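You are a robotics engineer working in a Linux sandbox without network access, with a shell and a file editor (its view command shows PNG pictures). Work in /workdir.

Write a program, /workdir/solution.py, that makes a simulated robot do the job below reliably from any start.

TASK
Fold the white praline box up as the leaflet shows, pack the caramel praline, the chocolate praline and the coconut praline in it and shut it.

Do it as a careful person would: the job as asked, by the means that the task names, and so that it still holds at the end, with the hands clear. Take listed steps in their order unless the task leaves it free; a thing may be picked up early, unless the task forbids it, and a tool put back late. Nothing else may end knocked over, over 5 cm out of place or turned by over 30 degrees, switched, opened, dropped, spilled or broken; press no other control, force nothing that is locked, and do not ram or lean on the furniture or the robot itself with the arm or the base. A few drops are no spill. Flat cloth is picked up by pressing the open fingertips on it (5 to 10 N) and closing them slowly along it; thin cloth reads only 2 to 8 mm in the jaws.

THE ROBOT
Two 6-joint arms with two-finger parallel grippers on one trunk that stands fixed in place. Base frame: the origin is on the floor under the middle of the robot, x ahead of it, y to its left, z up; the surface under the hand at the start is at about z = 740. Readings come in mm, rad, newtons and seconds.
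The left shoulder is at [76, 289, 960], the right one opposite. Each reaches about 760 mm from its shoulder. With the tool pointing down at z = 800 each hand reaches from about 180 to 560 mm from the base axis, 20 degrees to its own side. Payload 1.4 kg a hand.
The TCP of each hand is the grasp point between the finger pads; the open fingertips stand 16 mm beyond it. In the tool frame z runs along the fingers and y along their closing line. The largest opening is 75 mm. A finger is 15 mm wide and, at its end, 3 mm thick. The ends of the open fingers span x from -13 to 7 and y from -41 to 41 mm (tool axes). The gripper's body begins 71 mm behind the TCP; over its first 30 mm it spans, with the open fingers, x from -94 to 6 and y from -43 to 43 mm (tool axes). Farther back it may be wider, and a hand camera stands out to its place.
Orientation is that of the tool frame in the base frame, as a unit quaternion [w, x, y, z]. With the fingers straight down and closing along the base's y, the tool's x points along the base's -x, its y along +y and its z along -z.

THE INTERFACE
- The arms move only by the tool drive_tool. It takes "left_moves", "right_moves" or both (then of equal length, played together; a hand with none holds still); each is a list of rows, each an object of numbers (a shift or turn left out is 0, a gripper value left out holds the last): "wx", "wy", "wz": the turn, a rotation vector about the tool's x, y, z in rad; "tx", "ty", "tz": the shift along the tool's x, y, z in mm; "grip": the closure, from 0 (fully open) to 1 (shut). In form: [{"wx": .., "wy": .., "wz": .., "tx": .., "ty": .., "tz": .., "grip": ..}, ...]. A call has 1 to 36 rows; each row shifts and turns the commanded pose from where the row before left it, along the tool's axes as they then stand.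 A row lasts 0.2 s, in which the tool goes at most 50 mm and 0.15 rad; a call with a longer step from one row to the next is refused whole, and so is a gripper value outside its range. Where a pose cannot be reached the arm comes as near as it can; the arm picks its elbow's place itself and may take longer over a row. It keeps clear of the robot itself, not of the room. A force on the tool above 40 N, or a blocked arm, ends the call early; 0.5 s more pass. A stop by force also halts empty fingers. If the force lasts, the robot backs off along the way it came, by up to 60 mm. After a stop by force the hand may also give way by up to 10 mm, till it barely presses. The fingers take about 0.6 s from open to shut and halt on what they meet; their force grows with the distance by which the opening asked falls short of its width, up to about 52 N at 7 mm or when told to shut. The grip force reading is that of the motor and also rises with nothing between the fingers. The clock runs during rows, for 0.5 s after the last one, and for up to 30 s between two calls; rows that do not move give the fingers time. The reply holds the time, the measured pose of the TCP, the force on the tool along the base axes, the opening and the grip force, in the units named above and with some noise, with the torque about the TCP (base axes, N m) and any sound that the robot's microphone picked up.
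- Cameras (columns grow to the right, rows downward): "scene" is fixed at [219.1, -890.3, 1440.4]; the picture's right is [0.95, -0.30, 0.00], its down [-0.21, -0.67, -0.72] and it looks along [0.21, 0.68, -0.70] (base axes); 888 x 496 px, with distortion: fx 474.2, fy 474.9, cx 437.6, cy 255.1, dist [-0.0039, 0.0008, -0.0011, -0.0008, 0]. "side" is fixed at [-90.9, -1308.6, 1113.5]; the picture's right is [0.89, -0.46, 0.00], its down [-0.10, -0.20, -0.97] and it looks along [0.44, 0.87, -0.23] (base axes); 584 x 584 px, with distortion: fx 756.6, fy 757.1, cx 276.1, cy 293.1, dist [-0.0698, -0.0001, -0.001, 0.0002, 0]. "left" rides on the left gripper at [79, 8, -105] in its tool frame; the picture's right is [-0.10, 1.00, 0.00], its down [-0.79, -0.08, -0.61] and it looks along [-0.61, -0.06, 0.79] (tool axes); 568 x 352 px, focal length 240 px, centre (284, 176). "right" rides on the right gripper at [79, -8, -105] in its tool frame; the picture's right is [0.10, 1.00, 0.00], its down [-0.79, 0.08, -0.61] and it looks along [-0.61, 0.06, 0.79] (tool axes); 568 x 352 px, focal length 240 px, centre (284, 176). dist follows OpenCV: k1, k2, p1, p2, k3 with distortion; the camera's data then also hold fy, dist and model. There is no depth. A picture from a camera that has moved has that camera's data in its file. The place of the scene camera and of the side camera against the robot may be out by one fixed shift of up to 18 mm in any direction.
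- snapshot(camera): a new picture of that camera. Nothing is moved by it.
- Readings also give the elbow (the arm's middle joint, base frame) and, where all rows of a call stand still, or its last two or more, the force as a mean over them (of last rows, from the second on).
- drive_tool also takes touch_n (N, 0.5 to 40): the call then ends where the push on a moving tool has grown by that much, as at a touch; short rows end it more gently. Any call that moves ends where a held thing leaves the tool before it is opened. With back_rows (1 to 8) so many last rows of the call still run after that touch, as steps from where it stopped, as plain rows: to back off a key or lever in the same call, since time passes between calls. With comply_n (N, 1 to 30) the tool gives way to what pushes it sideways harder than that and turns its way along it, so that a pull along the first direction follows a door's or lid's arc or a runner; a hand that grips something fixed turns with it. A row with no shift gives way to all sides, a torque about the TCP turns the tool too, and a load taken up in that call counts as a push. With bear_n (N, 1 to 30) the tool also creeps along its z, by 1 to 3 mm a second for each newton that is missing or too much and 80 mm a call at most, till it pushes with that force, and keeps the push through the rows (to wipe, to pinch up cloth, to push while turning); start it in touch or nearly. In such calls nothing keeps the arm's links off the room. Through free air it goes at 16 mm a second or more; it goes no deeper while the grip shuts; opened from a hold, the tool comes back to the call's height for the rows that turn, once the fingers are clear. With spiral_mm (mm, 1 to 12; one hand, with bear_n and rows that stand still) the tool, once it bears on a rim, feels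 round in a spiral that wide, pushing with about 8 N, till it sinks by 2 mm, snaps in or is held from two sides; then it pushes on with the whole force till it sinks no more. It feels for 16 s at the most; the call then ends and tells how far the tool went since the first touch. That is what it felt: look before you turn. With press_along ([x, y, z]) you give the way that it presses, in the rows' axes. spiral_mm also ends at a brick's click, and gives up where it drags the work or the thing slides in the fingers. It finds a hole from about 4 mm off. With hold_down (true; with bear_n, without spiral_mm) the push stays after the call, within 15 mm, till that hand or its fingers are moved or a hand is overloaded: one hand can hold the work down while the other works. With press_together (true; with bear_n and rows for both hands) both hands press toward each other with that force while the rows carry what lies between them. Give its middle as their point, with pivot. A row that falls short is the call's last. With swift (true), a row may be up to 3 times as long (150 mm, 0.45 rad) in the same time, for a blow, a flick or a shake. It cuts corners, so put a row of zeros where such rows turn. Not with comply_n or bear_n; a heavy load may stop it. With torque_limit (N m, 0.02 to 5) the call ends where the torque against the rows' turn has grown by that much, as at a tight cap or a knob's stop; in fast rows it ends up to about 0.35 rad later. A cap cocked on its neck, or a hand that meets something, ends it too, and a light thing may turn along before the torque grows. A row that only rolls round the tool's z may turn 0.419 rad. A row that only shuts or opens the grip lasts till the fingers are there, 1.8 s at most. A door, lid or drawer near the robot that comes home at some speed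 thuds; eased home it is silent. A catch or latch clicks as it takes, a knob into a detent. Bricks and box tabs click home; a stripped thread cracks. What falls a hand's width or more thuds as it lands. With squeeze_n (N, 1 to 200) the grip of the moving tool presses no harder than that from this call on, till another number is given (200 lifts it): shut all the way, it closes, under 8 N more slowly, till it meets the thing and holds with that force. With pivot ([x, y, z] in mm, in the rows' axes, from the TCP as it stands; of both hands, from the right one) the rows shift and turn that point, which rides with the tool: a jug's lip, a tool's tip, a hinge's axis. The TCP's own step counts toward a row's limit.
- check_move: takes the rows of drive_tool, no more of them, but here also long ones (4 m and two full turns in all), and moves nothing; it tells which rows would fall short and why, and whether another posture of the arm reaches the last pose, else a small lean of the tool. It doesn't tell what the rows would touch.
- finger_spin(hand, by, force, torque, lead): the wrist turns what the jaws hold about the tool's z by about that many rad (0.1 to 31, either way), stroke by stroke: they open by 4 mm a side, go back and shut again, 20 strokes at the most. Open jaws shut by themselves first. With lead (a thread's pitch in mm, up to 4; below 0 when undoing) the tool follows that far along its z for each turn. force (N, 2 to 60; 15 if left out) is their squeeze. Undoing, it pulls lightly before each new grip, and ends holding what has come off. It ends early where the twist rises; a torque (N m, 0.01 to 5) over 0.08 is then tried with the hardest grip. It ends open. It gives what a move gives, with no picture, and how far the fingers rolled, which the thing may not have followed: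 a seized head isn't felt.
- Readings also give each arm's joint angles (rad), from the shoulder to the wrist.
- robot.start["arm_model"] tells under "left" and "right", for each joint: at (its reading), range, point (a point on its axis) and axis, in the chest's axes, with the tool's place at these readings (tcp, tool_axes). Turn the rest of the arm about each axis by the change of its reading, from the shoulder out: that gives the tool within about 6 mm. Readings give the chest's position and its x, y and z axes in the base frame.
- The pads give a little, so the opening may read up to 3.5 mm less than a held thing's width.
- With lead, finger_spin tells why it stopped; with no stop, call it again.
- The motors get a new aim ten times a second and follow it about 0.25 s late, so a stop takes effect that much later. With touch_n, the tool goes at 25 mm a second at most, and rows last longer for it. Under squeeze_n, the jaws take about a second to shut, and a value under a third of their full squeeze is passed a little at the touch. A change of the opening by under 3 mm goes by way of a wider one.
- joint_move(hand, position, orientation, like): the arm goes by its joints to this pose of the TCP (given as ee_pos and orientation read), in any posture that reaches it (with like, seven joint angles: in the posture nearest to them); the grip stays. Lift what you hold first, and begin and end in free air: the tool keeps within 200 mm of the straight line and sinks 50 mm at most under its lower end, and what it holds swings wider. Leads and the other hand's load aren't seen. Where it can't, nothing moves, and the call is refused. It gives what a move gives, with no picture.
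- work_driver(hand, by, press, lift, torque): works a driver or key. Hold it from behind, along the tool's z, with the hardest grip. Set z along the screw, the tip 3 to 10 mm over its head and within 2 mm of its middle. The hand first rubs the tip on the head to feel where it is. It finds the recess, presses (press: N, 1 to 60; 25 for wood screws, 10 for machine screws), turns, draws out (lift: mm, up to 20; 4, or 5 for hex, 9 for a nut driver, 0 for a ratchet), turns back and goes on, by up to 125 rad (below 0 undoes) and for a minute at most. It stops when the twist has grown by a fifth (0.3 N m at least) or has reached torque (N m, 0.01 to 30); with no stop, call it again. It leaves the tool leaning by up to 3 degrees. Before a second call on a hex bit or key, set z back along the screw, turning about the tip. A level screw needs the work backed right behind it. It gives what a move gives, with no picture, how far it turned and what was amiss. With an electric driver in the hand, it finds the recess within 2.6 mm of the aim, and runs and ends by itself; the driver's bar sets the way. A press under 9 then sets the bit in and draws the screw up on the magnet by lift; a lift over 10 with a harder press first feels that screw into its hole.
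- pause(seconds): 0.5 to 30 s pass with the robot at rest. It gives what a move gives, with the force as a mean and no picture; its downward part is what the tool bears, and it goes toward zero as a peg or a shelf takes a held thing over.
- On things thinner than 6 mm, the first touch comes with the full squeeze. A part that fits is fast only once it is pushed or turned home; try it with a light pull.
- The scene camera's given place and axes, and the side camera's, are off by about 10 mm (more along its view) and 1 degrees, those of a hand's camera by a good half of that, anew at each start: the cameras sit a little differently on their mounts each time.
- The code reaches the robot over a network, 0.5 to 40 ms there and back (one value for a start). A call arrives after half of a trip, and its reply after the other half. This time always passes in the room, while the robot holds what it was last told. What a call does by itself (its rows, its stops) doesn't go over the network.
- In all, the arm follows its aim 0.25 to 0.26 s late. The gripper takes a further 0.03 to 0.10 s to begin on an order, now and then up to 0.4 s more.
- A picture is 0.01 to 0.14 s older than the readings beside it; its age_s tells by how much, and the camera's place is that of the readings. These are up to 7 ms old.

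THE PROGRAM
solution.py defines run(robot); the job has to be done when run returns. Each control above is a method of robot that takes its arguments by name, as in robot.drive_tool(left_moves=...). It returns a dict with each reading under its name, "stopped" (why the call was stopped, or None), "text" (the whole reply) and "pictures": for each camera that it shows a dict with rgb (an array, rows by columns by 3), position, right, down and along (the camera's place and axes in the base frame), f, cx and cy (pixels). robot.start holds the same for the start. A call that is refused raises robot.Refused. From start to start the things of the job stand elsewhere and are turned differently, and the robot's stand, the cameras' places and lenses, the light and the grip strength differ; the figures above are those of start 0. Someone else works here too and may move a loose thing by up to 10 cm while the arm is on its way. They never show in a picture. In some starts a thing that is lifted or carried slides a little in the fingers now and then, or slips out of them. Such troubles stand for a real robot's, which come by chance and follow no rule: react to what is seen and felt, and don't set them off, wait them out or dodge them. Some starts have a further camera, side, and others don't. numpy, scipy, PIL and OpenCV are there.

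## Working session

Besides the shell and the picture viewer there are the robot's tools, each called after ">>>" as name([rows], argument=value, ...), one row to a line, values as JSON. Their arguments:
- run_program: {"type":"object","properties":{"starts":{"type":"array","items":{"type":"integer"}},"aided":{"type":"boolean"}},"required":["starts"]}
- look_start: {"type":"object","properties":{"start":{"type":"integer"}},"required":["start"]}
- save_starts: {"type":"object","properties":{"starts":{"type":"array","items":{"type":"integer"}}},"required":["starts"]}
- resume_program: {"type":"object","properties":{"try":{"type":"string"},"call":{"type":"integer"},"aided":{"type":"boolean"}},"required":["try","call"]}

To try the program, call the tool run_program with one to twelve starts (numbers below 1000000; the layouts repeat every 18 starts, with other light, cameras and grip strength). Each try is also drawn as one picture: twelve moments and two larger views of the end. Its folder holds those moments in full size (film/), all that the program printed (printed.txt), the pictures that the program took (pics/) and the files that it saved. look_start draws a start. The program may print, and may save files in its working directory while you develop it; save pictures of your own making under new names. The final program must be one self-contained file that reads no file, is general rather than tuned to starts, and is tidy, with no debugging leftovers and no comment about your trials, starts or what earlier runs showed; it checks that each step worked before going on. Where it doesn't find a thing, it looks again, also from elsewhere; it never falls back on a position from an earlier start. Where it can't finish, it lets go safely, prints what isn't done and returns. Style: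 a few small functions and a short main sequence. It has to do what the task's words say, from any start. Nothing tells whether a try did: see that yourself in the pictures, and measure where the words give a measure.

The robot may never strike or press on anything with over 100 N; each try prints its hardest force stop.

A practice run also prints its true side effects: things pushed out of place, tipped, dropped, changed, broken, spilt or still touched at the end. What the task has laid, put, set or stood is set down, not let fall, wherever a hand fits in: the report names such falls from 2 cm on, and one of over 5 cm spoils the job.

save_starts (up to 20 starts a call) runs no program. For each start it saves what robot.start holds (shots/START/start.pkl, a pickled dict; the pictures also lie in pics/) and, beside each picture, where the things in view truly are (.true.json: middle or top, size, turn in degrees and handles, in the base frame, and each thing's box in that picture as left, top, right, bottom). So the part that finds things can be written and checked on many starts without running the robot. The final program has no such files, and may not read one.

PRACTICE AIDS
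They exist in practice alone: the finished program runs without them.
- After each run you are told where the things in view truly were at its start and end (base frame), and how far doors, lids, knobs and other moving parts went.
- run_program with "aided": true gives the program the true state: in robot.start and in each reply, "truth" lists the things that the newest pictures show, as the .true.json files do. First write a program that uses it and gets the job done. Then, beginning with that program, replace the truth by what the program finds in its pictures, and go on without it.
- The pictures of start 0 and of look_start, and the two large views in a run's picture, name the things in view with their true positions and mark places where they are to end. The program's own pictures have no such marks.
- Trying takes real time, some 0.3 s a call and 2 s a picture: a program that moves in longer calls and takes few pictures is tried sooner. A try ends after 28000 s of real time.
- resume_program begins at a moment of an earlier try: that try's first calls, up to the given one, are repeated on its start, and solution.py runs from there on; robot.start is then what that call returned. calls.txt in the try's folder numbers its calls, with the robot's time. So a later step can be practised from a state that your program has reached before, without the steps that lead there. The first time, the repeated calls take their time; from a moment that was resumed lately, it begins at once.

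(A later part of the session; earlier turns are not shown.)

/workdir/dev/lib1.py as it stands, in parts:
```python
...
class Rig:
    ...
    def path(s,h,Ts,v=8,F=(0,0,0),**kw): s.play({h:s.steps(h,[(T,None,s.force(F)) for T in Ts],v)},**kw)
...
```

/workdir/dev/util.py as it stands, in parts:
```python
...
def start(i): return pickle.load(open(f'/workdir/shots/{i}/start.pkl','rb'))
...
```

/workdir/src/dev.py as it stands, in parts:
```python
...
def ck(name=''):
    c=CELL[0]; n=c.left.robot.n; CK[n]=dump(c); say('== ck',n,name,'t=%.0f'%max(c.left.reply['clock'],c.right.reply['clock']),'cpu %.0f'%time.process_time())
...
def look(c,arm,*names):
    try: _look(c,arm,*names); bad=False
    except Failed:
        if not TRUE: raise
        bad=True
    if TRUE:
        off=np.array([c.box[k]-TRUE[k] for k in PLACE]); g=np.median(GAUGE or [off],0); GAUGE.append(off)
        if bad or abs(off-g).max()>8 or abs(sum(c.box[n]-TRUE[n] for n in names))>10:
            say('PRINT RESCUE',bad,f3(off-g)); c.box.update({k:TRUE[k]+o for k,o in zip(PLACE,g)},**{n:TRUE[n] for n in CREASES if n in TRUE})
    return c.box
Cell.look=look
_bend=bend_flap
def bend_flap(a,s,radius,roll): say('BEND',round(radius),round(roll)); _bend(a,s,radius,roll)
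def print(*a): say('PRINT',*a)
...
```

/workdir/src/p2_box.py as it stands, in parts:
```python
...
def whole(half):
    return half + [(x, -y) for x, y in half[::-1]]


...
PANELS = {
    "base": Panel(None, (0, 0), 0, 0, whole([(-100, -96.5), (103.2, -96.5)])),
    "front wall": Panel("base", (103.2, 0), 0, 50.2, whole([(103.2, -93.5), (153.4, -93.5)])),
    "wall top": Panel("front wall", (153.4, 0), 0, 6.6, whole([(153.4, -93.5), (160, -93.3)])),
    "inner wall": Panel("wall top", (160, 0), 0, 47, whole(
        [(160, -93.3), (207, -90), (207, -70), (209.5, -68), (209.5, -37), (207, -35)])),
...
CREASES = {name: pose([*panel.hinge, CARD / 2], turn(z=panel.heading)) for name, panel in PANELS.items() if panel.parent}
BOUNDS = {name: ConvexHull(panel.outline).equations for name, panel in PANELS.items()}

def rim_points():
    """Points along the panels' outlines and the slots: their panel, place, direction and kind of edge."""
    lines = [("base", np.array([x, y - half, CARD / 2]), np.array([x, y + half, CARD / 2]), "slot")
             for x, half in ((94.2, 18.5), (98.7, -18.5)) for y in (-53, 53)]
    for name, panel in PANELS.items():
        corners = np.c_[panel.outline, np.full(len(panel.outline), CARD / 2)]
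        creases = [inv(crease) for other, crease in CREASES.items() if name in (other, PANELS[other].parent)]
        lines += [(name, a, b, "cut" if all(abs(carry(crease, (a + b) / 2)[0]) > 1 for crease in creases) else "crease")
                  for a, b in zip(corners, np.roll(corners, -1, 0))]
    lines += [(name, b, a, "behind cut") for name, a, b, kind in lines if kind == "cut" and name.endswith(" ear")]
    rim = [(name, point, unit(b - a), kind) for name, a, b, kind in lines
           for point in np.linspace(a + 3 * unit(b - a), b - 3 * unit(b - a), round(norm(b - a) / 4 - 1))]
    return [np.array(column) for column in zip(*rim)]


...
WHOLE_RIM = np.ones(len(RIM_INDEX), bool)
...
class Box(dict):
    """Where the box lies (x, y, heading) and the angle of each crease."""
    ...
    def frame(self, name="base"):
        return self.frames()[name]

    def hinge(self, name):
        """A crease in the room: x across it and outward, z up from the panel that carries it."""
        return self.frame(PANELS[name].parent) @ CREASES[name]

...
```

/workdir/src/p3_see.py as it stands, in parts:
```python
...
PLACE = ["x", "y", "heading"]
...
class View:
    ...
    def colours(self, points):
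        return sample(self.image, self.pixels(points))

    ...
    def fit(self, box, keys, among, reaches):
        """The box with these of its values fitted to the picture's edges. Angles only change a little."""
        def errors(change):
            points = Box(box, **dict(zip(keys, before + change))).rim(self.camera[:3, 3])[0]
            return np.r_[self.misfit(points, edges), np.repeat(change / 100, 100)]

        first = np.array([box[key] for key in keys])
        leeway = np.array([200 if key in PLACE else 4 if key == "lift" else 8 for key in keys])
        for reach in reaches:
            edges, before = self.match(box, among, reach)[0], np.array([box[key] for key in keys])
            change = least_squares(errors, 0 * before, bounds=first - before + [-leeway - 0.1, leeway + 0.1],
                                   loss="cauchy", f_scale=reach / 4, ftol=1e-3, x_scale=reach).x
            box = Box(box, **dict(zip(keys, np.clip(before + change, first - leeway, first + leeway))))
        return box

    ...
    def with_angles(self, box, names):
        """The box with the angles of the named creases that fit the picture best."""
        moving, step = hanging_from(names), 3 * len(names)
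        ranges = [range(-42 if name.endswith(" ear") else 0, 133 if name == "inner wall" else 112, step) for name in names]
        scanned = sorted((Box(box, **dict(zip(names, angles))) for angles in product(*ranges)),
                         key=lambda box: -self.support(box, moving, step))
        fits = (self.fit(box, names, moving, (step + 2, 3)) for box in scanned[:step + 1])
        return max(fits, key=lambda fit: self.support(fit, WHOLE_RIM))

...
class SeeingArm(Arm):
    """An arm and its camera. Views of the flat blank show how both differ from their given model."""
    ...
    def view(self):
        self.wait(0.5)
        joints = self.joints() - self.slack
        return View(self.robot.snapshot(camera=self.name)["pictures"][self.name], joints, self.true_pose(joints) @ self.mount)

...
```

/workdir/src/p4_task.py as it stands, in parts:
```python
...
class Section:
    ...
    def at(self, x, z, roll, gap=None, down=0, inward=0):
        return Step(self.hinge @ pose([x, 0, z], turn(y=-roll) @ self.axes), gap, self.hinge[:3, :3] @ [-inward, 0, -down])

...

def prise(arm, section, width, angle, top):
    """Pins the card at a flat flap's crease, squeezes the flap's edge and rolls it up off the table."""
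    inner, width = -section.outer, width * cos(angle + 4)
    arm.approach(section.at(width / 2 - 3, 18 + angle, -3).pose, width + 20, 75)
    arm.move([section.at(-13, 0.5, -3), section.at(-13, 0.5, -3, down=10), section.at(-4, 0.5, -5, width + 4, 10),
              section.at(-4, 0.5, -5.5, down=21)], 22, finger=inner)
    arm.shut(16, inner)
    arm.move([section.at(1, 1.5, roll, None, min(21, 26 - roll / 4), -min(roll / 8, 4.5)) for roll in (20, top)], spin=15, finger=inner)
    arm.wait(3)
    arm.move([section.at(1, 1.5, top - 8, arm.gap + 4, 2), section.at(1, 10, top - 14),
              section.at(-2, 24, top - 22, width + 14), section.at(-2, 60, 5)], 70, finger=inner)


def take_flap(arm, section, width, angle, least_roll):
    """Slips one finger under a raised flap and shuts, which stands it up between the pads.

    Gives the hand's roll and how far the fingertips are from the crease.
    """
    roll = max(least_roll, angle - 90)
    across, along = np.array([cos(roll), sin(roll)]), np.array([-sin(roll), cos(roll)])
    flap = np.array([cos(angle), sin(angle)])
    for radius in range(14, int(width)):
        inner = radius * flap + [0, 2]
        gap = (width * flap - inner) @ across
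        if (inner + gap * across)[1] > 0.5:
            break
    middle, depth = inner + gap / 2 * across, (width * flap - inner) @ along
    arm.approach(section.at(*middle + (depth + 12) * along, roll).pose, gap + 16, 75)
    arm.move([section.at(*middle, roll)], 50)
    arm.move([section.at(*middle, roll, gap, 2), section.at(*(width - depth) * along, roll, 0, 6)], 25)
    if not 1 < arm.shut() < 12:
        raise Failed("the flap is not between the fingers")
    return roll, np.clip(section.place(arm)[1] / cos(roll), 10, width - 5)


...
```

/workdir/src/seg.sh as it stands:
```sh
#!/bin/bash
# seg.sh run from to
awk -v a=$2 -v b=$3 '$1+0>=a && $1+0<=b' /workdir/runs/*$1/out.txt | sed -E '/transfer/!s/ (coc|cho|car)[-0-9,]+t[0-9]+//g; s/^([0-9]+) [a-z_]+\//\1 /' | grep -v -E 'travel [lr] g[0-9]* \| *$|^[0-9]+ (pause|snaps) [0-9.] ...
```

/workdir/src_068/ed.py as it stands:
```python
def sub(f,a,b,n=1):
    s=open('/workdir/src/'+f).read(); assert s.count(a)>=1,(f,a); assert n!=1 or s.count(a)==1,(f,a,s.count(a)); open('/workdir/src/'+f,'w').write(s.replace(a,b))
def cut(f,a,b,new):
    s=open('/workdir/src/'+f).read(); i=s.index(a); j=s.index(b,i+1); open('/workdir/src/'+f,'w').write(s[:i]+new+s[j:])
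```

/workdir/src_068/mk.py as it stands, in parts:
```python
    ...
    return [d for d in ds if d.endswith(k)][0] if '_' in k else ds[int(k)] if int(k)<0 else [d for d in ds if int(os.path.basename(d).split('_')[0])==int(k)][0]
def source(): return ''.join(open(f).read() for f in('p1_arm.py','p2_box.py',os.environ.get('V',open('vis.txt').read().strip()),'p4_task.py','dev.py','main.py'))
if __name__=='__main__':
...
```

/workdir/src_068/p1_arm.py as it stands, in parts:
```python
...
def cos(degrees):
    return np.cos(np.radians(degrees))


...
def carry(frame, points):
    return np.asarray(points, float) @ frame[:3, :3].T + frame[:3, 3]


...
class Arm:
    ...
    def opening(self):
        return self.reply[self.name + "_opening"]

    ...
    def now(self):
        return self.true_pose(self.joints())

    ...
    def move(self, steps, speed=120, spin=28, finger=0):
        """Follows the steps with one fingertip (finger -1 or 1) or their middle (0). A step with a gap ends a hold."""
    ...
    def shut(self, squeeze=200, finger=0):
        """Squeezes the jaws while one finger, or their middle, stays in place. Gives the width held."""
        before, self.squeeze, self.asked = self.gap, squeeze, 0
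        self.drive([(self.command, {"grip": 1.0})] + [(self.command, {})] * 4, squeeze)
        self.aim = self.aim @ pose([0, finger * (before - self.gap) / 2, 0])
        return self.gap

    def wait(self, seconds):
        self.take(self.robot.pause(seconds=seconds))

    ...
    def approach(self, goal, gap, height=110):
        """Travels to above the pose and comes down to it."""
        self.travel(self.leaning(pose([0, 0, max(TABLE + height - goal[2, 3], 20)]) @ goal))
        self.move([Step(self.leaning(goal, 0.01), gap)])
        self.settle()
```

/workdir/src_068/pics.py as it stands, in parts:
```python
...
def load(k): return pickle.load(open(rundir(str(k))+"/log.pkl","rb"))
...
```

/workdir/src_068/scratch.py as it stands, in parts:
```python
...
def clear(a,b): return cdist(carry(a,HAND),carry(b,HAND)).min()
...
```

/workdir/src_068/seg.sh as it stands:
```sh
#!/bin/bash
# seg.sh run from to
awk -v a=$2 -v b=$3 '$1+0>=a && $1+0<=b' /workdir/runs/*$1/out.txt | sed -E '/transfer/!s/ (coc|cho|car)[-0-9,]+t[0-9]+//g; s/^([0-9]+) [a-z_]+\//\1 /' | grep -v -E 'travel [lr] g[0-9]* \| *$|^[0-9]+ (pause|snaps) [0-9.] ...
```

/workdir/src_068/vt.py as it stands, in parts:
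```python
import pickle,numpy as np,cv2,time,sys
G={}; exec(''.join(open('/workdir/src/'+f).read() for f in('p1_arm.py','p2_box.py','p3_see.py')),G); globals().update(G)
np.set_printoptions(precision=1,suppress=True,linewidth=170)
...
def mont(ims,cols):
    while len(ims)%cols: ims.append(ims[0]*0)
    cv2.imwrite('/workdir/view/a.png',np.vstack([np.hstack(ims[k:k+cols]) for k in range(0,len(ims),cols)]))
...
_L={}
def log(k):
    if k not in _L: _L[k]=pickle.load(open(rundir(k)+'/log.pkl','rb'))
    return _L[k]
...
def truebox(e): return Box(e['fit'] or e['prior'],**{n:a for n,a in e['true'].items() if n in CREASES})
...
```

```bash
cd /workdir/src; ./o.py 4
```

```text
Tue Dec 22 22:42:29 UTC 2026
069_start0 [31 stage 0 t=25] 34:NS-13(0) <PRINT RESCUE False 0,0,0> 46:NS-13(0) 49:NS0 61:NS-14(0) 64:NS1 76:NS-13(0) 79:NS-1 91:NS-13(0) 94:NS-16(0) <PRINT RESCUE False -1,1,0> 106:NS-13(0) 109:NS-0 121:NS-13(0) 124:NS-16(0) <PRINT RESCUE False -1,0,0> <the right arm: row 13: the force on the tool passed its limit at 40 N > 135:NS-13(0) <PRINT RESCUE False -1,-1,0> 147:NS-14(0) 150:NS3 162:NS-15(0) 165:NS3 177:NS13(8) 189:NS31 >395,-225 192:NS32 204:NS48 [227 calibrated t=402] 230:FS-10(0) <PRINT RESCUE False 2,-2,0> 242:FS-10(0) 245:FS-9(0) 257:FS-11(0) 260:FS-9(0) <the right arm: row 5: the force on the tool passed its limit at 40 N > 271:FS-10(0) <the right arm: row 3: the force on the tool passed its limit at 40 N > 282:FS-9(0) 294:FS-11(0) 297:FS-9(0) 309:FS-11(0) 312:FS-10(0) <PRINT RESCUE False 3,1,0> 324:FS-11(0) 327:FS-10(0) 339:FS-11(0) <PRINT RESCUE False 2,-1,0> <the right arm: row 13: the force on the tool passed its limit at 40 N > 350:FS-10(0) <PRINT RESCUE False 2,-1,1> 362:FS-11(0) 365:FS-10(0) 377:FS-11(0) 380:FS-10(0) 392:FS-11(0) <PRINT RESCUE False 2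,0,0> 404:FS-12(0) 407:FS-10(0) 419:FS-11(0) 422:FS-9(0) <EXC Failed: the far side stays at -9 degrees ['fold_sides:964', 'fold_flap:884', 'angles_below:875']> [422 end t=808]
069_start3 [31 stage 0 t=24] 34:FS-14(0) <PRINT RESCUE False 0,0,0> 46:FS-16(0) 49:FS-14(0) <PRINT RESCUE False 0,-1,0> 61:FS-16(0) 64:FS-13(0) <PRINT RESCUE False 0,0,1> 76:FS-16(0) 79:FS-13(0) <PRINT RESCUE False 0,0,0> 91:FS-2 94:FS-13(0) <PRINT RESCUE False 0,1,0> 106:FS-16(0) 109:FS-14(0) <PRINT RESCUE False 0,0,0> 121:FS-16(0) 124:FS-14(0) <PRINT RESCUE False -1,-1,0> 136:FS-2 139:FS-13(0) <PRINT RESCUE False -1,-1,0> 151:FS0 163:FS1 175:FS-0 187:FS1 199:FS1 211:FS1 <the right arm: row 1: the force on the tool passed its limit at 40 N > 221:FS1 <EXC Failed: the far side stays at 1 degrees ['fold_sides:957', 'fold_flap:884', 'angles_below:875']> [221 end t=439]
069_start4 [31 stage 0 t=24] 34:NS-13(0) <PRINT RESCUE False 0,0,0> 46:NS22 58:NS34 >395,-200 61:NS34 73:NS47 [96 calibrated t=133] 99:FS-10(0) <the right arm: row 6: the force on the tool passed its limit at 40 N > 110:FS-9(0) 122:FS-10(0) 125:FS-5(0) 137:FS-8(0) 140:FS-8(0) 152:FS-10(0) 155:FS-9(0) 167:FS-10(0) 170:FS-8(0) 182:FS-10(0) 185:FS-8(0) 197:FS-11(0) 200:FS-7(0) 212:FS-11(0) 215:FS-9(0) 227:FS-11(0) 230:FS-9(0) 242:FS-12(0) 245:FS-9(0) 257:FS-11(0) 260:FS-9(0) 272:FS-11(0) 275:FS-10(0) <the right arm: row 5: the force on the tool passed its limit at 40 N > 286:FS-10(0) <PRINT RESCUE False 0,1,0> 298:FS-11(0) 301:FS-10(0) <PRINT RESCUE False 0,1,0> <EXC Failed: the far side stays at 0 degrees ['fold_sides:964', 'fold_flap:884', 'angles_below:875']> [301 end t=554]
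069_start6 [31 stage 0 t=24] 34:NS-14(0) <PRINT RESCUE False 0,0,0> 46:NS-14(0) 49:NS-16(0) <PRINT RESCUE False -1,2,1> 61:NS-12(0) 64:NS-16(0) <PRINT RESCUE False -1,2,1> 76:NS-14(0) 79:NS-16(0) <PRINT RESCUE False 0,0,0> 91:NS-13(0) 94:NS-16(0) <PRINT RESCUE False 0,0,0> 106:NS-14(0) 109:NS-16(0) <PRINT RESCUE False 0,0,0> 121:NS-13(0) 124:NS-16(0) <PRINT RESCUE False 0,0,0> 136:NS-11(0) 139:NS2 151:NS-12(0) 154:NS-16(0) <PRINT RESCUE False 0,0,0> 166:NS-14(0) 169:NS0 181:NS-13(0) 184:NS0 196:NS-13(0) 199:NS2 211:NS-13(0) 214:NS0 226:NS11 238:NS30 >395,-220 241:NS30 <the right arm: out of reach> 248:NS30 260:NS46 [283 calibrated t=494] 286:NS47 298:NS48 301:FS-10(0) <PRINT RESCUE False 3,2,0> 313:FS-11(0) 316:FS-9(0) 328:FS-12(0) 331:FS-9(0) <the right arm: row 3: the force on the tool passed its limit at 40 N > 342:FS-10(0) <PRINT RESCUE False 4,0,0> 354:FS-11(0) 357:FS-9(0) 369:FS-11(0) 372:FS-10(0) 384:FS-12(0) 387:FS-10(0) <PRINT RESCUE False 4,1,1> 399:FS-11(0) 402:FS-10(0) 414:FS-11(0) <PRINT RESCUE False 3,0,0> 426:FS-12(0) 429:FS-10(0) 441:FS-11(0) 444:FS-10(0) <PRINT RESCUE False 3,1,0> 456:FS-11(0) 459:FS-11(0) <PRINT RESCUE False 3,0,0> 471:FS-11(0) 474:FS-10(0) <PRINT RESCUE False 3,-1,0> <the right arm: row 13: the force on the tool passed its limit at 40 N > 485:FS-10(0) <PRINT RESCUE False 3,-1,0> <the right arm: row 13: the force on the tool passed its limit at 40 N > 496:FS-11(0) <PRINT RESCUE False 2,0,0> <EXC Failed: the far side stays at 0 degrees ['fold_sides:964', 'fold_flap:884', 'angles_below:875']> [496 end t=906]
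```

```bash
cd /workdir/src; ./seg.sh 069_start3 32 62; ./seg.sh 069_start4 35 58;  ./seg.sh 069_start4 99 122|cut -c1-200; ./seg.sh 069_start0 166 189; H=0.55 python3 vt.py 2 1.5 069_start3:34:t 069_start3:34:f 069_start4:99:t 069_start4:99:f
```

```text
34 LOOK FS-14(0) at 16,-1,0 sh0.83 0s
36 approach r e 1,3,0 F -1,0,1 g70 | 
37 prise r e -1,-2,3 F -1,3,24 g53 | 
38 shut r e 2,-10,2 F -1,4,23 g36/12 | 290,-202
39 prise r e -4,4,-11 F 3,-3,8 g0/30 | 290,-203
41 prise r e 1,-1,0 F -2,9,1 g64 | 285,-205 h107
42 withdraw r e 0,-1,-1 F 0,0,-2 g64 | 
44 travel r e 2,-1,0 F -2,1,0 g75 | 
46 LOOK FS-16(0) at 16,-1,0 sh0.87 1s
49 LOOK FS-14(0) at 16,-1,0 sh0.83 3s
51 approach r e 1,4,0 F 0,-1,2 g70 | 
52 prise r e 0,-2,3 F -2,6,24 g54 | 
53 shut r e 3,-10,3 F -1,0,23 g34/14 | 287,-204
54 prise r e -3,3,-11 F 2,-2,8 g0/0 | 286,-205
55 pause 3 | 286,-206
56 prise r e -1,-1,1 F 0,0,-1 g64 | 282,-208
57 withdraw r e 0,-2,-2 F 0,0,-2 g64 | 
59 travel r e 3,1,-1 F 1,0,1 g75 | 
61 LOOK FS-16(0) at 16,-1,0 sh0.90 0s
36 approach r e -2,2,0 F 0,0,2 g70 | 
37 prise r e -1,9,1 F 1,-4,22 g54 | 479,-75
38 shut r e -2,11,1 F 1,-2,23 g47/10 | 478,-74 NS1
39 prise r e 1,4,1 F -2,4,19 g46/12 | NS41
41 prise r e -2,0,-3 F 4,-7,-2 g64 | 479,-75 NS19
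42 withdraw r e -1,0,-1 F 0,0,-2 g64 | 
44 travel r e 0,1,0 F -5,3,-2 g74 | 
46 LOOK NS22(19) at -1,-3,-1 sh0.92 0s
48 approach r e -1,2,-2 F 0,0,3 g65 | 
49 prise r e -3,7,1 F 2,-4,22 g49 | 475,-74
50 shut r e -3,9,0 F 1,-2,24 g44/15 | 474,-74 NS20
51 prise r e 0,1,1 F -2,1,18 g43/14 | NS61
52 pause 3 | NS62
53 prise r e -1,2,-4 F 5,-9,-1 g59 | NS33
54 withdraw r e -1,1,-1 F -1,0,-2 g59 | 
56 travel r e 0,2,2 F -8,5,-4 g75 | 
58 LOOK NS34(33) at -1,-3,-1 sh0.94 0s
99 LOOK FS-10(0) at 0,-5,-2 sh0.90 0s
101 approach r e 0,2,1 F 0,-1,2 g70 | 
102 prise r e -3,-4,-1 F 0,5,22 g53 | 407,-194 h91
103 shut r e -2,-9,-2 F 0,4,21 g41/11 | 408,-194
104 prise r e 3,-15,-10 F 0,-3,0 g39/0 | 408,-193 stopped in row 6 (right hand): the force on the tool passed its limit at 40 N (the readings are from after the stop); the commanded pose is now the me
105 let_go r e 0,-3,0 F -1,0,1 g53 | 406,-193 h92
106 withdraw r e -1,5,-7 F 0,-2,-4 g53 | 
108 travel r e 0,1,-2 F 0,0,0 g75 | 
110 LOOK FS-9(0) at 1,-2,-2 sh0.90 0s
112 approach r e 0,0,0 F -1,0,2 g70 | 
113 prise r e -2,-3,0 F 1,3,22 g53 | 408,-193 h91 NS44
114 shut r e -1,-7,-2 F 0,3,20 g42/11 | 
115 prise r e -4,5,-14 F 1,-3,9 g0/45 | 412,-194 FB1
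117 prise r e 1,1,2 F 0,10,0 g64 | 405,-195 h92
118 withdraw r e 0,3,-4 F 1,-4,-3 g64 | 
120 travel r e 0,0,1 F -4,7,-3 g75 | 
122 LOOK FS-10(0) at 0,-2,-1 sh0.89 0s
167 approach r e 1,3,-1 F 0,1,2 g70 | 
168 prise r e -1,8,-1 F 2,-1,20 g54 | 422,-226 FW1
169 shut r e -1,8,0 F 0,-1,19 g54/14 | 
170 prise r e -1,1,-11 F -1,-3,9 g19/0 | 416,-223 NS8 FW0
171 pause 3 | 411,-222 h65
172 prise r e -1,0,-1 F 1,-5,-2 g64 | 419,-229 h64
173 withdraw r e -1,-2,2 F -1,1,-4 g64 | 
175 travel r e 1,0,0 F 1,-2,2 g75 | 
177 LOOK NS13(8) at -1,4,0 sh0.95 0s
179 approach r e 2,4,-2 F -1,2,4 g68 | 
180 prise r e -2,1,-1 F 1,-3,18 g52 | 420,-229
181 shut r e -2,1,-1 F 0,0,17 g51/13 | 420,-228
182 prise r e -4,-4,-2 F -2,0,15 g45/13 | 419,-228 NS57
184 prise r e 0,0,-1 F 3,-8,-2 g62 | NS29
185 withdraw r e 1,-3,2 F -1,0,-2 g62 | 
187 travel r e 1,0,1 F -4,4,-2 g75 | 
189 LOOK NS31(29) at -2,3,0 sh0.97 0s
```

View /workdir/view/a.png

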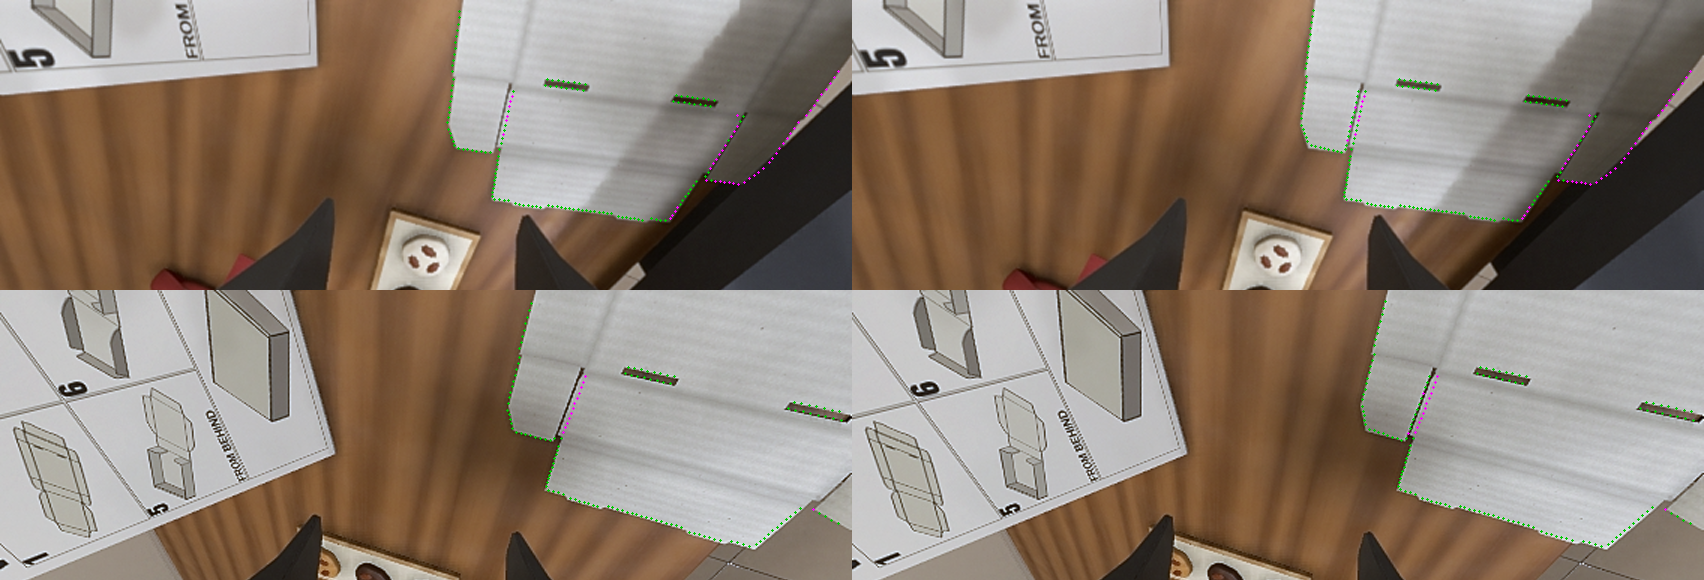

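```bash
cd /workdir/src; cat > pr.py <<'E'
from vt import *
import vt,glob,os
rows=[]
for pat in sys.argv[1:]:
  for d in sorted(glob.glob('/workdir/runs/'+pat+'*')):
    k=os.path.basename(d); vt._L.clear(); L=log(k); CK=pickle.load(open(d+'/ck.pkl','rb')); S=pickle.loads(CK[min(CK)])
    a=SeeingArm.__new__(SeeingArm); a.__dict__.update(S['arms']['right']); lk=None
    for i,e in enumerate(L[:-3]):
        if e.get('fit'): lk=e
        if e['tag']=='prise/shut':
            n=lk['names'][-1]; H=Box(lk['fit']).hinge(n); o=[]
            if lk['true'][n]>float(os.environ.get('M',4)): continue
            for f in L[i-1:i+1]:
                a.reply=f['r']; P=inv(H)@a.now(); g=a.opening(); tips=sorted(carry(P,[[0,g/2,0],[0,-g/2,0]]).tolist()); F=H[:3,:3].T@f['r']['right_force']; M=H[:3,:3].T@f['r']['right_moment']
                o+=['| x%5.1f z%4.1f roll%5.1f g%4.1f Fx%3.0f Fz%3.0f My%5.2f'%(tips[0][0],tips[0][2],np.degrees(np.arcsin(P[0,2])),g,F[0],F[2],M[1])]
            print(k[:3]+k[9:],'%3d'%e['n'],n[:1]+n.split()[1][0],'%d'%round(lk['true'][n]),'ln%3.0f'%np.degrees(np.arcsin(P[2,0])),*o,'/%2.0f'%e['r']['right_gripper_force'],'->',round(L[i+1]['true'][n]))
E
python3 pr.py 066 067 068; python3 pr.py 069 | awk 'NR%4==0 || $NF>5'
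```

```text
0660  38 ns 0 ln  0 | x  2.7 z-0.2 roll -2.9 g53.1 Fx -4 Fz 21 My-0.54 | x  7.2 z-0.1 roll -2.8 g47.0 Fx -2 Fz 22 My 0.45 /13 -> 2
0660  48 ns 2 ln  0 | x  2.7 z-0.2 roll -2.8 g53.4 Fx -4 Fz 21 My-0.59 | x  6.9 z-0.6 roll -2.7 g48.0 Fx -1 Fz 22 My-0.05 /13 -> 41
0662  38 fs 0 ln  0 | x -1.1 z-0.3 roll -3.7 g52.5 Fx -6 Fz 21 My-0.56 | x  4.0 z-0.6 roll -3.4 g46.2 Fx -2 Fz 21 My 0.10 /16 -> 4
0664  38 ns 0 ln -9 | x -0.8 z-0.0 roll -3.8 g54.1 Fx -4 Fz 20 My-0.15 | x  3.7 z-0.6 roll -3.8 g48.7 Fx -1 Fz 21 My 0.36 /12 -> 41
0664 135 fs 1 ln  9 | x -1.5 z-0.4 roll -3.8 g52.7 Fx-10 Fz 23 My-0.73 | x  5.5 z-1.3 roll -3.2 g45.0 Fx -4 Fz 22 My 0.07 /11 -> 46
0666  38 ns 0 ln -0 | x  0.6 z 1.1 roll -2.8 g53.1 Fx -4 Fz 18 My-0.36 | x  6.0 z 0.9 roll -2.8 g46.7 Fx -1 Fz 21 My 0.08 /11 -> 3
0666  48 ns 3 ln -0 | x  0.3 z 1.0 roll -2.7 g52.7 Fx -2 Fz 21 My-0.32 | x  5.3 z 0.8 roll -2.7 g46.8 Fx -1 Fz 20 My 0.23 /13 -> 49
0670  38 ns 0 ln  0 | x  2.8 z-0.1 roll -3.1 g52.9 Fx -3 Fz 20 My-0.55 | x  8.3 z-0.5 roll -2.8 g46.5 Fx -2 Fz 21 My 0.04 /13 -> 40
0670  99 fs 0 ln -1 | x -1.4 z-0.4 roll -3.7 g53.4 Fx -4 Fz 22 My-0.54 | x  6.0 z-1.1 roll -3.5 g44.6 Fx -2 Fz 22 My 0.21 /14 -> 0
0670 109 fs 0 ln -0 | x -0.5 z-0.2 roll -3.6 g52.7 Fx -2 Fz 22 My-0.70 | x  5.0 z-1.2 roll -3.2 g46.8 Fx -4 Fz 22 My 0.11 /14 -> 1
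0670 119 fs 1 ln  0 | x -1.7 z-0.5 roll -3.6 g52.7 Fx -8 Fz 22 My-0.70 | x  4.0 z-1.2 roll -3.2 g46.5 Fx -3 Fz 22 My 0.15 /13 -> 47
0672  38 fs 0 ln  1 | x -1.0 z 0.3 roll -3.2 g53.6 Fx -5 Fz 22 My-0.50 | x  4.7 z-0.2 roll -3.1 g46.8 Fx  1 Fz 22 My 0.17 /10 -> 0
0672  48 fs 0 ln  0 | x -1.0 z 0.1 roll -3.2 g53.1 Fx -4 Fz 22 My-0.50 | x  4.8 z-0.3 roll -3.3 g46.3 Fx -0 Fz 23 My 0.15 /16 -> 46
0674  38 ns 0 ln -9 | x  0.6 z 0.3 roll -3.6 g54.0 Fx -2 Fz 21 My-0.05 | x  2.2 z 0.3 roll -3.6 g51.5 Fx -2 Fz 21 My 0.18 /10 -> 40
0674  99 fs 1 ln -1 | x -0.5 z-0.2 roll -3.5 g52.7 Fx -2 Fz 22 My-0.50 | x  1.8 z-1.7 roll -3.3 g49.2 Fx  1 Fz 22 My 0.28 /11 -> 46
0676  38 ns 0 ln  0 | x  0.4 z 1.0 roll -2.8 g53.5 Fx -4 Fz 21 My-0.42 | x  6.8 z 0.1 roll -2.6 g46.6 Fx -1 Fz 21 My 0.21 /12 -> 45
0676 120 fs 0 ln -0 | x -1.8 z-1.2 roll -3.8 g52.9 Fx  1 Fz 22 My-0.56 | x  4.2 z-1.2 roll -3.3 g46.3 Fx -1 Fz 23 My 0.17 /16 -> 0
0676 130 fs 0 ln -0 | x -2.4 z-1.1 roll -3.5 g52.7 Fx -7 Fz 22 My-0.59 | x  3.5 z-1.3 roll -3.3 g46.5 Fx  2 Fz 22 My 0.21 /10 -> 46
0680  38 ns 0 ln  0 | x  3.8 z-0.2 roll -2.7 g53.3 Fx -4 Fz 21 My-0.58 | x  6.5 z-0.0 roll -2.7 g48.4 Fx -2 Fz 21 My 0.13 /13 -> 40
0680  99 fs 0 ln -1 | x -2.1 z-1.0 roll -4.0 g53.4 Fx -2 Fz 22 My-0.62 | x  4.0 z-2.5 roll -3.4 g46.3 Fx -1 Fz 21 My 0.25 /15 -> 0
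0680 109 fs 0 ln -0 | x -2.2 z-1.1 roll -3.7 g52.8 Fx -5 Fz 21 My-0.57 | x  3.8 z-2.7 roll -3.5 g45.2 Fx -7 Fz 23 My 0.06 /12 -> 0
0680 119 fs 0 ln -0 | x -1.5 z-1.5 roll -3.9 g53.1 Fx -8 Fz 22 My-0.62 | x  4.2 z-2.2 roll -3.3 g46.5 Fx -0 Fz 21 My 0.22 /15 -> 3
0680 129 fs 3 ln -1 | x -3.8 z-1.3 roll -4.1 g52.3 Fx  1 Fz 23 My-0.69 | x  1.0 z-2.5 roll -3.6 g46.6 Fx -1 Fz 22 My 0.22 /14 -> 48
0682  38 fs 0 ln  1 | x -1.4 z-0.4 roll -3.3 g53.6 Fx -4 Fz 20 My-0.46 | x  1.1 z-0.7 roll -3.1 g50.5 Fx -2 Fz 22 My 0.04 /10 -> 4
0682  48 fs 4 ln  0 | x -2.0 z-0.4 roll -3.3 g53.7 Fx -4 Fz 24 My-0.41 | x  4.2 z-0.9 roll -3.1 g47.0 Fx -0 Fz 22 My 0.13 /11 -> 50
0682 140 ns 0 ln -0 | x  5.7 z-1.4 roll -2.3 g53.4 Fx -2 Fz 22 My-0.44 | x  9.8 z-1.1 roll -2.4 g48.5 Fx -1 Fz 23 My 0.38 /13 -> 46
0684  38 ns 0 ln-10 | x -1.0 z 0.5 roll -3.7 g54.7 Fx -1 Fz 19 My 0.05 | x  2.3 z 0.0 roll -3.7 g50.7 Fx -0 Fz 21 My 0.36 /12 -> 40
0684  99 fs 0 ln  1 | x -1.7 z-2.1 roll -3.6 g52.8 Fx -0 Fz 21 My-0.55 | x  4.1 z-2.2 roll -3.3 g46.7 Fx  1 Fz 21 My 0.28 /12 -> 46
0686  38 ns 0 ln -0 | x  1.2 z 0.1 roll -2.8 g53.2 Fx -5 Fz 21 My-0.43 | x  6.4 z 0.1 roll -2.9 g46.5 Fx -1 Fz 20 My 0.21 /16 -> 46
0686  99 fs 0 ln 11 | x -2.5 z 0.5 roll -3.7 g53.2 Fx  2 Fz 23 My-0.56 | x  5.4 z-1.0 roll -3.1 g44.1 Fx -2 Fz 22 My 0.17 /11 -> 0
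0686 109 fs 0 ln -0 | x -1.7 z-1.4 roll -3.5 g52.6 Fx  3 Fz 22 My-0.56 | x  4.1 z-1.3 roll -3.2 g47.0 Fx -1 Fz 21 My 0.17 /15 -> 8
0690  83 ns 0 ln -9 | x  5.6 z 0.2 roll -3.3 g53.0 Fx -5 Fz 23 My-0.74 | x 20.1 z-0.4 roll -3.1 g36.0 Fx  0 Fz 25 My 0.09 /14 -> 0
0690 139 ns 0 ln  0 | x  3.1 z 0.0 roll -3.3 g53.0 Fx -5 Fz 20 My-0.70 | x 14.0 z-0.2 roll -3.5 g38.7 Fx -0 Fz 22 My 0.25 /14 -> 0
0690 169 ns 0 ln  1 | x  2.4 z-0.5 roll -4.5 g53.6 Fx -1 Fz 20 My 0.42 | x  2.3 z-0.1 roll -4.6 g53.8 Fx -1 Fz 19 My 0.36 /14 -> 8
0690 249 fs 0 ln -0 | x -2.5 z 0.6 roll -5.4 g53.1 Fx -5 Fz 22 My-0.69 | x 13.2 z-2.3 roll -4.2 g35.5 Fx  0 Fz 21 My 0.24 /14 -> 0
0690 301 fs 0 ln  1 | x -2.3 z-0.1 roll -5.1 g53.4 Fx -7 Fz 22 My-0.80 | x 11.5 z-2.1 roll -3.7 g39.2 Fx  0 Fz 21 My 0.29 /13 -> 0
0690 354 fs 0 ln  0 | x -3.4 z-0.3 roll -4.8 g53.2 Fx -8 Fz 22 My-0.66 | x  7.8 z-2.2 roll -3.8 g41.1 Fx -2 Fz 22 My 0.21 /13 -> 0
0690 411 fs 0 ln -0 | x -0.8 z-0.2 roll -4.8 g53.0 Fx -8 Fz 22 My-0.73 | x 12.6 z-1.0 roll -3.8 g39.3 Fx -1 Fz 21 My 0.23 /13 -> 0
0693  83 fs 0 ln -0 | x -2.4 z 4.1 roll -5.4 g52.9 Fx -7 Fz 25 My-1.06 | x 16.5 z 1.2 roll -4.0 g33.0 Fx -1 Fz 23 My-0.07 /14 -> 0
0693 143 fs 0 ln  0 | x  1.3 z 3.0 roll -4.6 g53.4 Fx -8 Fz 24 My-1.09 | x 17.3 z 1.4 roll -3.6 g35.9 Fx -2 Fz 23 My-0.07 /15 -> 0
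0693 191 fs 0 ln  0 | x -0.7 z 3.5 roll -4.6 g53.5 Fx -8 Fz 25 My-1.09 | x 14.9 z 1.0 roll -3.7 g36.1 Fx -1 Fz 23 My-0.14 /13 -> 0
0694  38 ns 0 ln-10 | x  3.8 z 0.7 roll -3.7 g53.8 Fx -4 Fz 22 My-0.35 | x 10.2 z 0.3 roll -3.7 g46.6 Fx -2 Fz 23 My 0.08 /10 -> 41
0694 103 fs 0 ln  0 | x -0.1 z-0.8 roll -4.9 g53.3 Fx -5 Fz 22 My-0.67 | x 11.3 z-2.2 roll -3.9 g41.2 Fx -4 Fz 21 My-0.02 /11 -> 0
0694 159 fs 0 ln 10 | x -1.2 z 0.3 roll -4.8 g53.2 Fx -3 Fz 22 My-0.54 | x 12.2 z-1.6 roll -3.7 g38.8 Fx -2 Fz 22 My 0.23 /13 -> 0
0694 219 fs 0 ln  0 | x -0.4 z 0.0 roll -4.7 g52.7 Fx -4 Fz 21 My-0.56 | x 11.1 z-1.7 roll -3.9 g39.8 Fx  2 Fz 22 My 0.31 /13 -> 0
0694 279 fs 0 ln -0 | x  0.2 z-0.6 roll -4.7 g53.0 Fx -6 Fz 22 My-0.76 | x 11.9 z-1.3 roll -3.8 g40.0 Fx -1 Fz 22 My 0.31 /15 -> 0
0696  68 ns 0 ln  0 | x  1.2 z 0.9 roll -3.6 g52.9 Fx -6 Fz 22 My-0.55 | x 12.1 z 0.5 roll -3.4 g39.6 Fx -1 Fz 22 My 0.13 /12 -> 0
0696 128 ns 0 ln  1 | x  2.3 z 1.6 roll -3.4 g54.0 Fx -4 Fz 22 My-0.51 | x 13.4 z 0.5 roll -3.2 g41.2 Fx  1 Fz 23 My 0.17 /10 -> 0
0696 188 ns 0 ln  0 | x  2.4 z 0.8 roll -3.6 g53.1 Fx -4 Fz 20 My-0.43 | x 12.2 z 0.6 roll -3.3 g41.7 Fx -2 Fz 22 My 0.10 /12 -> 0
0696 218 ns 0 ln  1 | x  1.3 z 0.4 roll -4.7 g55.0 Fx -2 Fz 21 My 0.46 | x  1.1 z 0.4 roll -4.7 g54.5 Fx -0 Fz 20 My 0.48 /15 -> 9
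0696 320 fs 0 ln  1 | x  0.6 z 0.8 roll -4.6 g53.4 Fx -8 Fz 23 My-0.76 | x 13.2 z-0.8 roll -3.7 g39.1 Fx -3 Fz 22 My 0.04 /11 -> 0
0696 376 fs 0 ln -0 | x -1.6 z 2.1 roll -5.2 g53.5 Fx -9 Fz 24 My-0.82 | x 14.5 z-0.4 roll -3.9 g36.5 Fx  2 Fz 22 My 0.18 /11 -> 0
0696 433 fs 0 ln -0 | x -1.1 z 0.7 roll -4.8 g53.0 Fx -6 Fz 23 My-0.81 | x 12.7 z-0.3 roll -3.8 g38.9 Fx -4 Fz 22 My 0.00 /12 -> 0
0696 489 fs 0 ln  0 | x -3.7 z 1.6 roll -5.0 g53.6 Fx -9 Fz 22 My-0.79 | x 11.1 z-0.3 roll -3.9 g37.8 Fx -1 Fz 22 My 0.12 /12 -> 0
```

```bash
cd /workdir/src; grep -h CAL ../runs/069*/out.txt ../runs/068_start2/out.txt; python3 - <<'E'
import pickle,numpy as np
for s in (0,2,3,4,6,13,16):
    st=pickle.load(open(f'/workdir/shots/{s}/start.pkl','rb')); print(s,[np.round(st['arm_model'][h]['point'][0],1).tolist() for h in('left','right')],st['chest position'])
E
```

```text
CAL right True [3.1, 3.8, -7.2, 0.3, 0.1, -0.2, 0.0, -1.0, -0.0, -0.9, -1.0, 0.8, -0.0, -0.0, -2.7, -0.2, -0.4, 0.0] [0.91, 0.15, 0.92, 0.96, 0.99, 0.89, 0.86, 0.93, 0.97, 1.0]
CAL left True [-7.2, 2.2, 8.6, -0.7, 0.1, -0.1, 1.2, -1.3, -0.7, 0.4, 3.6, -2.5, 0.4, -5.0, -7.8, 0.7, -0.6, -0.0] [0.89, 0.92, 0.9, 0.97, 0.87, 0.91, 0.93]
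CAL right True [1.5, 6.9, 0.2, -0.2, -0.4, -0.1, -0.0, -1.1, 0.0, -3.8, 1.1, 2.6, -0.0, 0.0, 0.3, 0.2, -0.2, -0.0] [0.97, 0.97, 0.93, 0.99, 0.97, 0.98, 0.98, 1.0, 0.82, 0.95]
CAL right True [3.7, -4.2, 1.7, 0.0, 0.2, -0.3, 0.0, -0.6, -0.2, -0.6, 2.1, 4.6, -0.0, 0.0, 0.9, -0.0, -0.3, 0.0] [0.9, 0.9, 0.9, 1.0, 0.97, 0.98, 0.98, 0.82, 0.88, 0.92]
CAL left True [-0.8, 0.5, -2.9, 0.0, -0.9, 0.7, 1.5, -0.3, -1.1, -0.1, 1.1, 3.4, 6.8, 4.1, -3.4, 0.8, -0.8, -0.1] [0.9, 0.92, 0.9, 0.96, 0.88, 0.89, 0.95]
CAL right True [-2.3, 3.1, -4.1, -0.5, -0.0, -0.7, 0.0, -1.1, 0.3, -1.6, 1.5, -1.8, -0.0, 0.0, -1.2, -0.3, -0.5, 0.0] [0.93, 0.98, 0.88, 0.88, 1.0, 0.87, 0.98, 0.92, 0.97, 0.86]
CAL left True [11.9, -6.3, 0.9, 0.1, -0.2, -0.4, 0.7, -0.9, -0.7, -1.3, 1.0, 3.6, 0.8, -5.5, -4.0, 0.7, -0.7, -0.0] [0.96, 0.91, 0.96, 0.97, 0.78, 0.92, 0.93]
CAL right True [-2.2, -0.8, 2.0, -0.1, 0.9, 0.1, -0.0, -1.1, -0.3, -1.6, -0.8, 3.3, -0.0, -0.0, -1.1, -0.2, 0.1, -0.0] [0.97, 1.0, 0.91, 0.97, 1.0, 0.97, 1.0, 0.96, 0.92, 0.82]
CAL left True [1.0, -0.0, 4.1, -0.8, -0.3, 0.3, -0.4, -0.2, -0.2, 2.1, -1.4, 0.1, 18.0, 3.0, -4.3, 0.6, -1.0, 0.0] [0.96, 0.91, 0.9, 0.98, 0.78, 0.72, 0.93]
0 [[60.0, 300.0, -40.9], [60.0, -300.0, -40.9]] [-0.0, 0.1, 960.2]
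2 [[60.0, 300.0, -40.9], [60.0, -300.0, -40.9]] [0.0, 0.0, 960.0]
3 [[60.0, 300.0, -40.9], [60.0, -300.0, -40.9]] [0.0, 0.2, 960.0]
4 [[60.0, 300.0, -40.9], [60.0, -300.0, -40.9]] [-0.1, -0.1, 960.0]
6 [[60.0, 300.0, -40.9], [60.0, -300.0, -40.9]] [-0.0, -0.1, 959.9]
13 [[60.0, 300.0, -40.9], [60.0, -300.0, -40.9]] [-0.1, 0.1, 959.8]
16 [[60.0, 300.0, -40.9], [60.0, -300.0, -40.9]] [0.3, 0.0, 960.1]
```

```bash
cd /workdir/src; cat > e1.py <<'E'
from ed import *
cut('p4_task.py','def prise','def take_flap','''def prise(arm, section, width, angle, top):
    """Nudges a flat flap's edge with one finger, pins the card inside its crease with the other, and rolls the flap up."""
    outer, width = section.outer, width * cos(angle + 4)
    arm.approach(section.at(width / 2 + 5, 14 + angle, -10).pose, width + 9, 75)
    arm.move([section.at(width + 9, -1.5, -10, down=2), section.at(width - 3, -1.5, -10, None, 5, 2)], 30, finger=outer)
    arm.move([section.at(-12, 1, -3.5, down=8), section.at(-12, 0.5, -3.5, down=21)], 22, finger=-outer)
    arm.shut(16, -outer)
    arm.move([section.at(-5, 1.5, roll, None, min(21, 26 - roll / 4), -min(roll / 8, 4.5)) for roll in (20, top)], spin=15, finger=-outer)
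    arm.wait(3)
    arm.move([section.at(-5, 1.5, top - 8, arm.gap + 4, 2), section.at(-5, 10, top - 14),
              section.at(-6, 24, top - 22, width + 16), section.at(-6, 80, 5)], 70, finger=-outer)


''')
sub('p2_box.py','whole([(103.2, -93.5), (153.4, -93.5)])','whole([(103.2, -96.5), (153.4, -96.5)])')
sub('p2_box.py','''for name, a, b, kind in lines if kind == "cut" and name.endswith(" ear")]''','''for name, a, b, _ in lines if name.endswith(" ear") and abs(a + b)[1] > 270]''')
sub('p3_see.py','''        leeway = np.array([200 if key in PLACE else 4 if key == "lift" else 8 for key in keys])
''','''        leeway = np.array([200 if key in PLACE else 4 if key == "lift" else 8 for key in keys])
        limits = np.array([np.maximum(first - leeway, [LEAST.get(key, -np.inf) for key in keys]), first + leeway])
''')
sub('p3_see.py','bounds=first - before + [-leeway - 0.1, leeway + 0.1]','bounds=limits - before + [[-0.5], [0.5]]')
sub('p3_see.py','first - leeway, first + leeway))))','*limits))))')
sub('p3_see.py','-42 if name.endswith(" ear") else 0','LEAST[name]')
sub('p2_box.py','''BOUNDS =''','''LEAST = {name: -42 if name.endswith(" ear") else 0 for name in CREASES}
BOUNDS =''')
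sub('dev.py','''n:TRUE[n] for n in CREASES''','''n:max(TRUE[n],LEAST[n]) for n in CREASES''')
sub('dev.py','''_bend=bend_flap''','''_prise=prise; MISS=[0]
def prise(*a):
    b=sum(TRUE.get(n,0) for n in CREASES); _prise(*a); MISS[0]=0 if sum(TRUE.get(n,0) for n in CREASES)>b+2 or not TRUE else MISS[0]+1
    assert MISS[0]<4
_bend=bend_flap''')
E
python3 e1.py; export OMP_NUM_THREADS=1; python3 ev.py 069_start4 069_start3 > /tmp/s0 &  python3 - <<'E'
from vt import *
X,Y=np.meshgrid(np.arange(90,220,.25),np.arange(70,110,.25),indexing='xy'); ims=[]
for k,n,s in(('068_start0',258,1),('068_start4',258,1),('068_start4',258,-1),('068_start6',248,1),('069_start4',99,1),('069_start4',99,-1)):
    e=at(k,n); v=view(e); b=truebox(e); b=v.fit(b,PLACE,WHOLE_RIM,(18,10,5,3,2))
    im=np.uint8(np.clip(v.colours(carry(b.frame(),np.stack([X,s*Y,0*X+3],-1)))[...,::-1]*200,0,255)).copy()
    for p in('front wall','wall top','inner wall'): cv2.polylines(im,[np.int32((np.array(PANELS[p].outline)-[90,70])*4)],True,(0,0,255))
    ims.append(im)
mont(ims,2)
E
wait; cat /tmp/s0
```

```text
069_start4 place [-0.7 -2.3 -1.5] sd [0.9 1.  0.3] max [3.5 3.3 0.8] ang rms 0.6
069_start3 place [14.  -1.2 -0.7] sd [0.5 0.7 0.3] max [1.1 1.5 0.6] ang rms 0.3
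```

View /workdir/view/a.png

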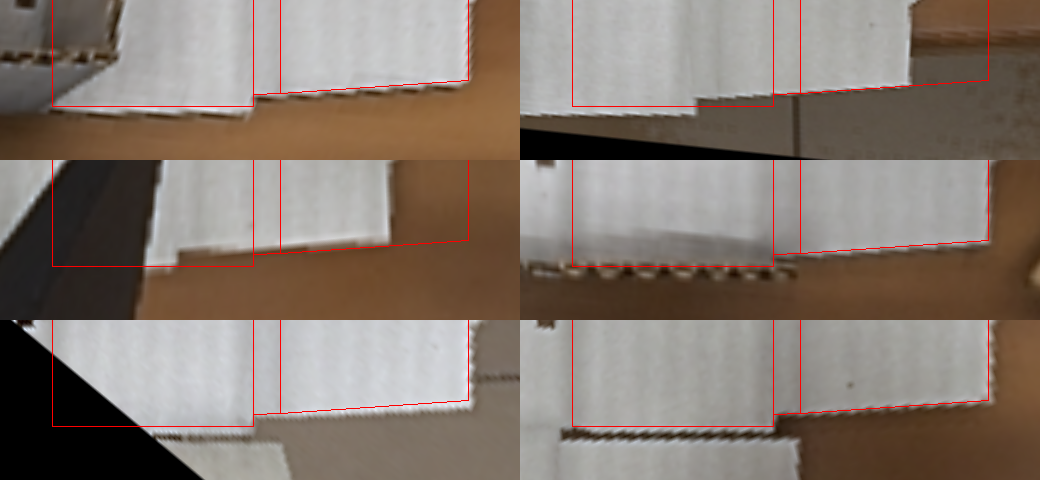

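```bash
cd /workdir/src; sed -i 's/(103.2, -96.5), (153.4, -96.5)/(103.2, -98), (153.4, -98)/; s/, 98\.5)/, 99.5)/g' p2_box.py; python3 - <<'E'
from vt import *
X,Y=np.meshgrid(np.arange(-200,-70,.25),np.arange(75,115,.25),indexing='xy'); ims=[]
for k,n,s in(('068_start4',252,1),('068_start4',252,-1),('068_start0',237,-1),('068_start2',229,-1),('068_start6',230,-1),('068_start4',205,-1)):
    e=at(k,n); v=view(e); b=truebox(e); b=v.fit(b,PLACE,WHOLE_RIM,(5,3,2))
    im=np.uint8(np.clip(v.colours(carry(b.frame(),np.stack([X,s*Y,0*X+3],-1)))[...,::-1]*200,0,255)).copy()
    for p in('back wall','near wing'): cv2.polylines(im,[np.int32((np.array(PANELS[p].outline)-[-200,75])*4)],True,(0,0,255))
    ims.append(im)
mont(ims,2)
E
```

```text
(no output)
```

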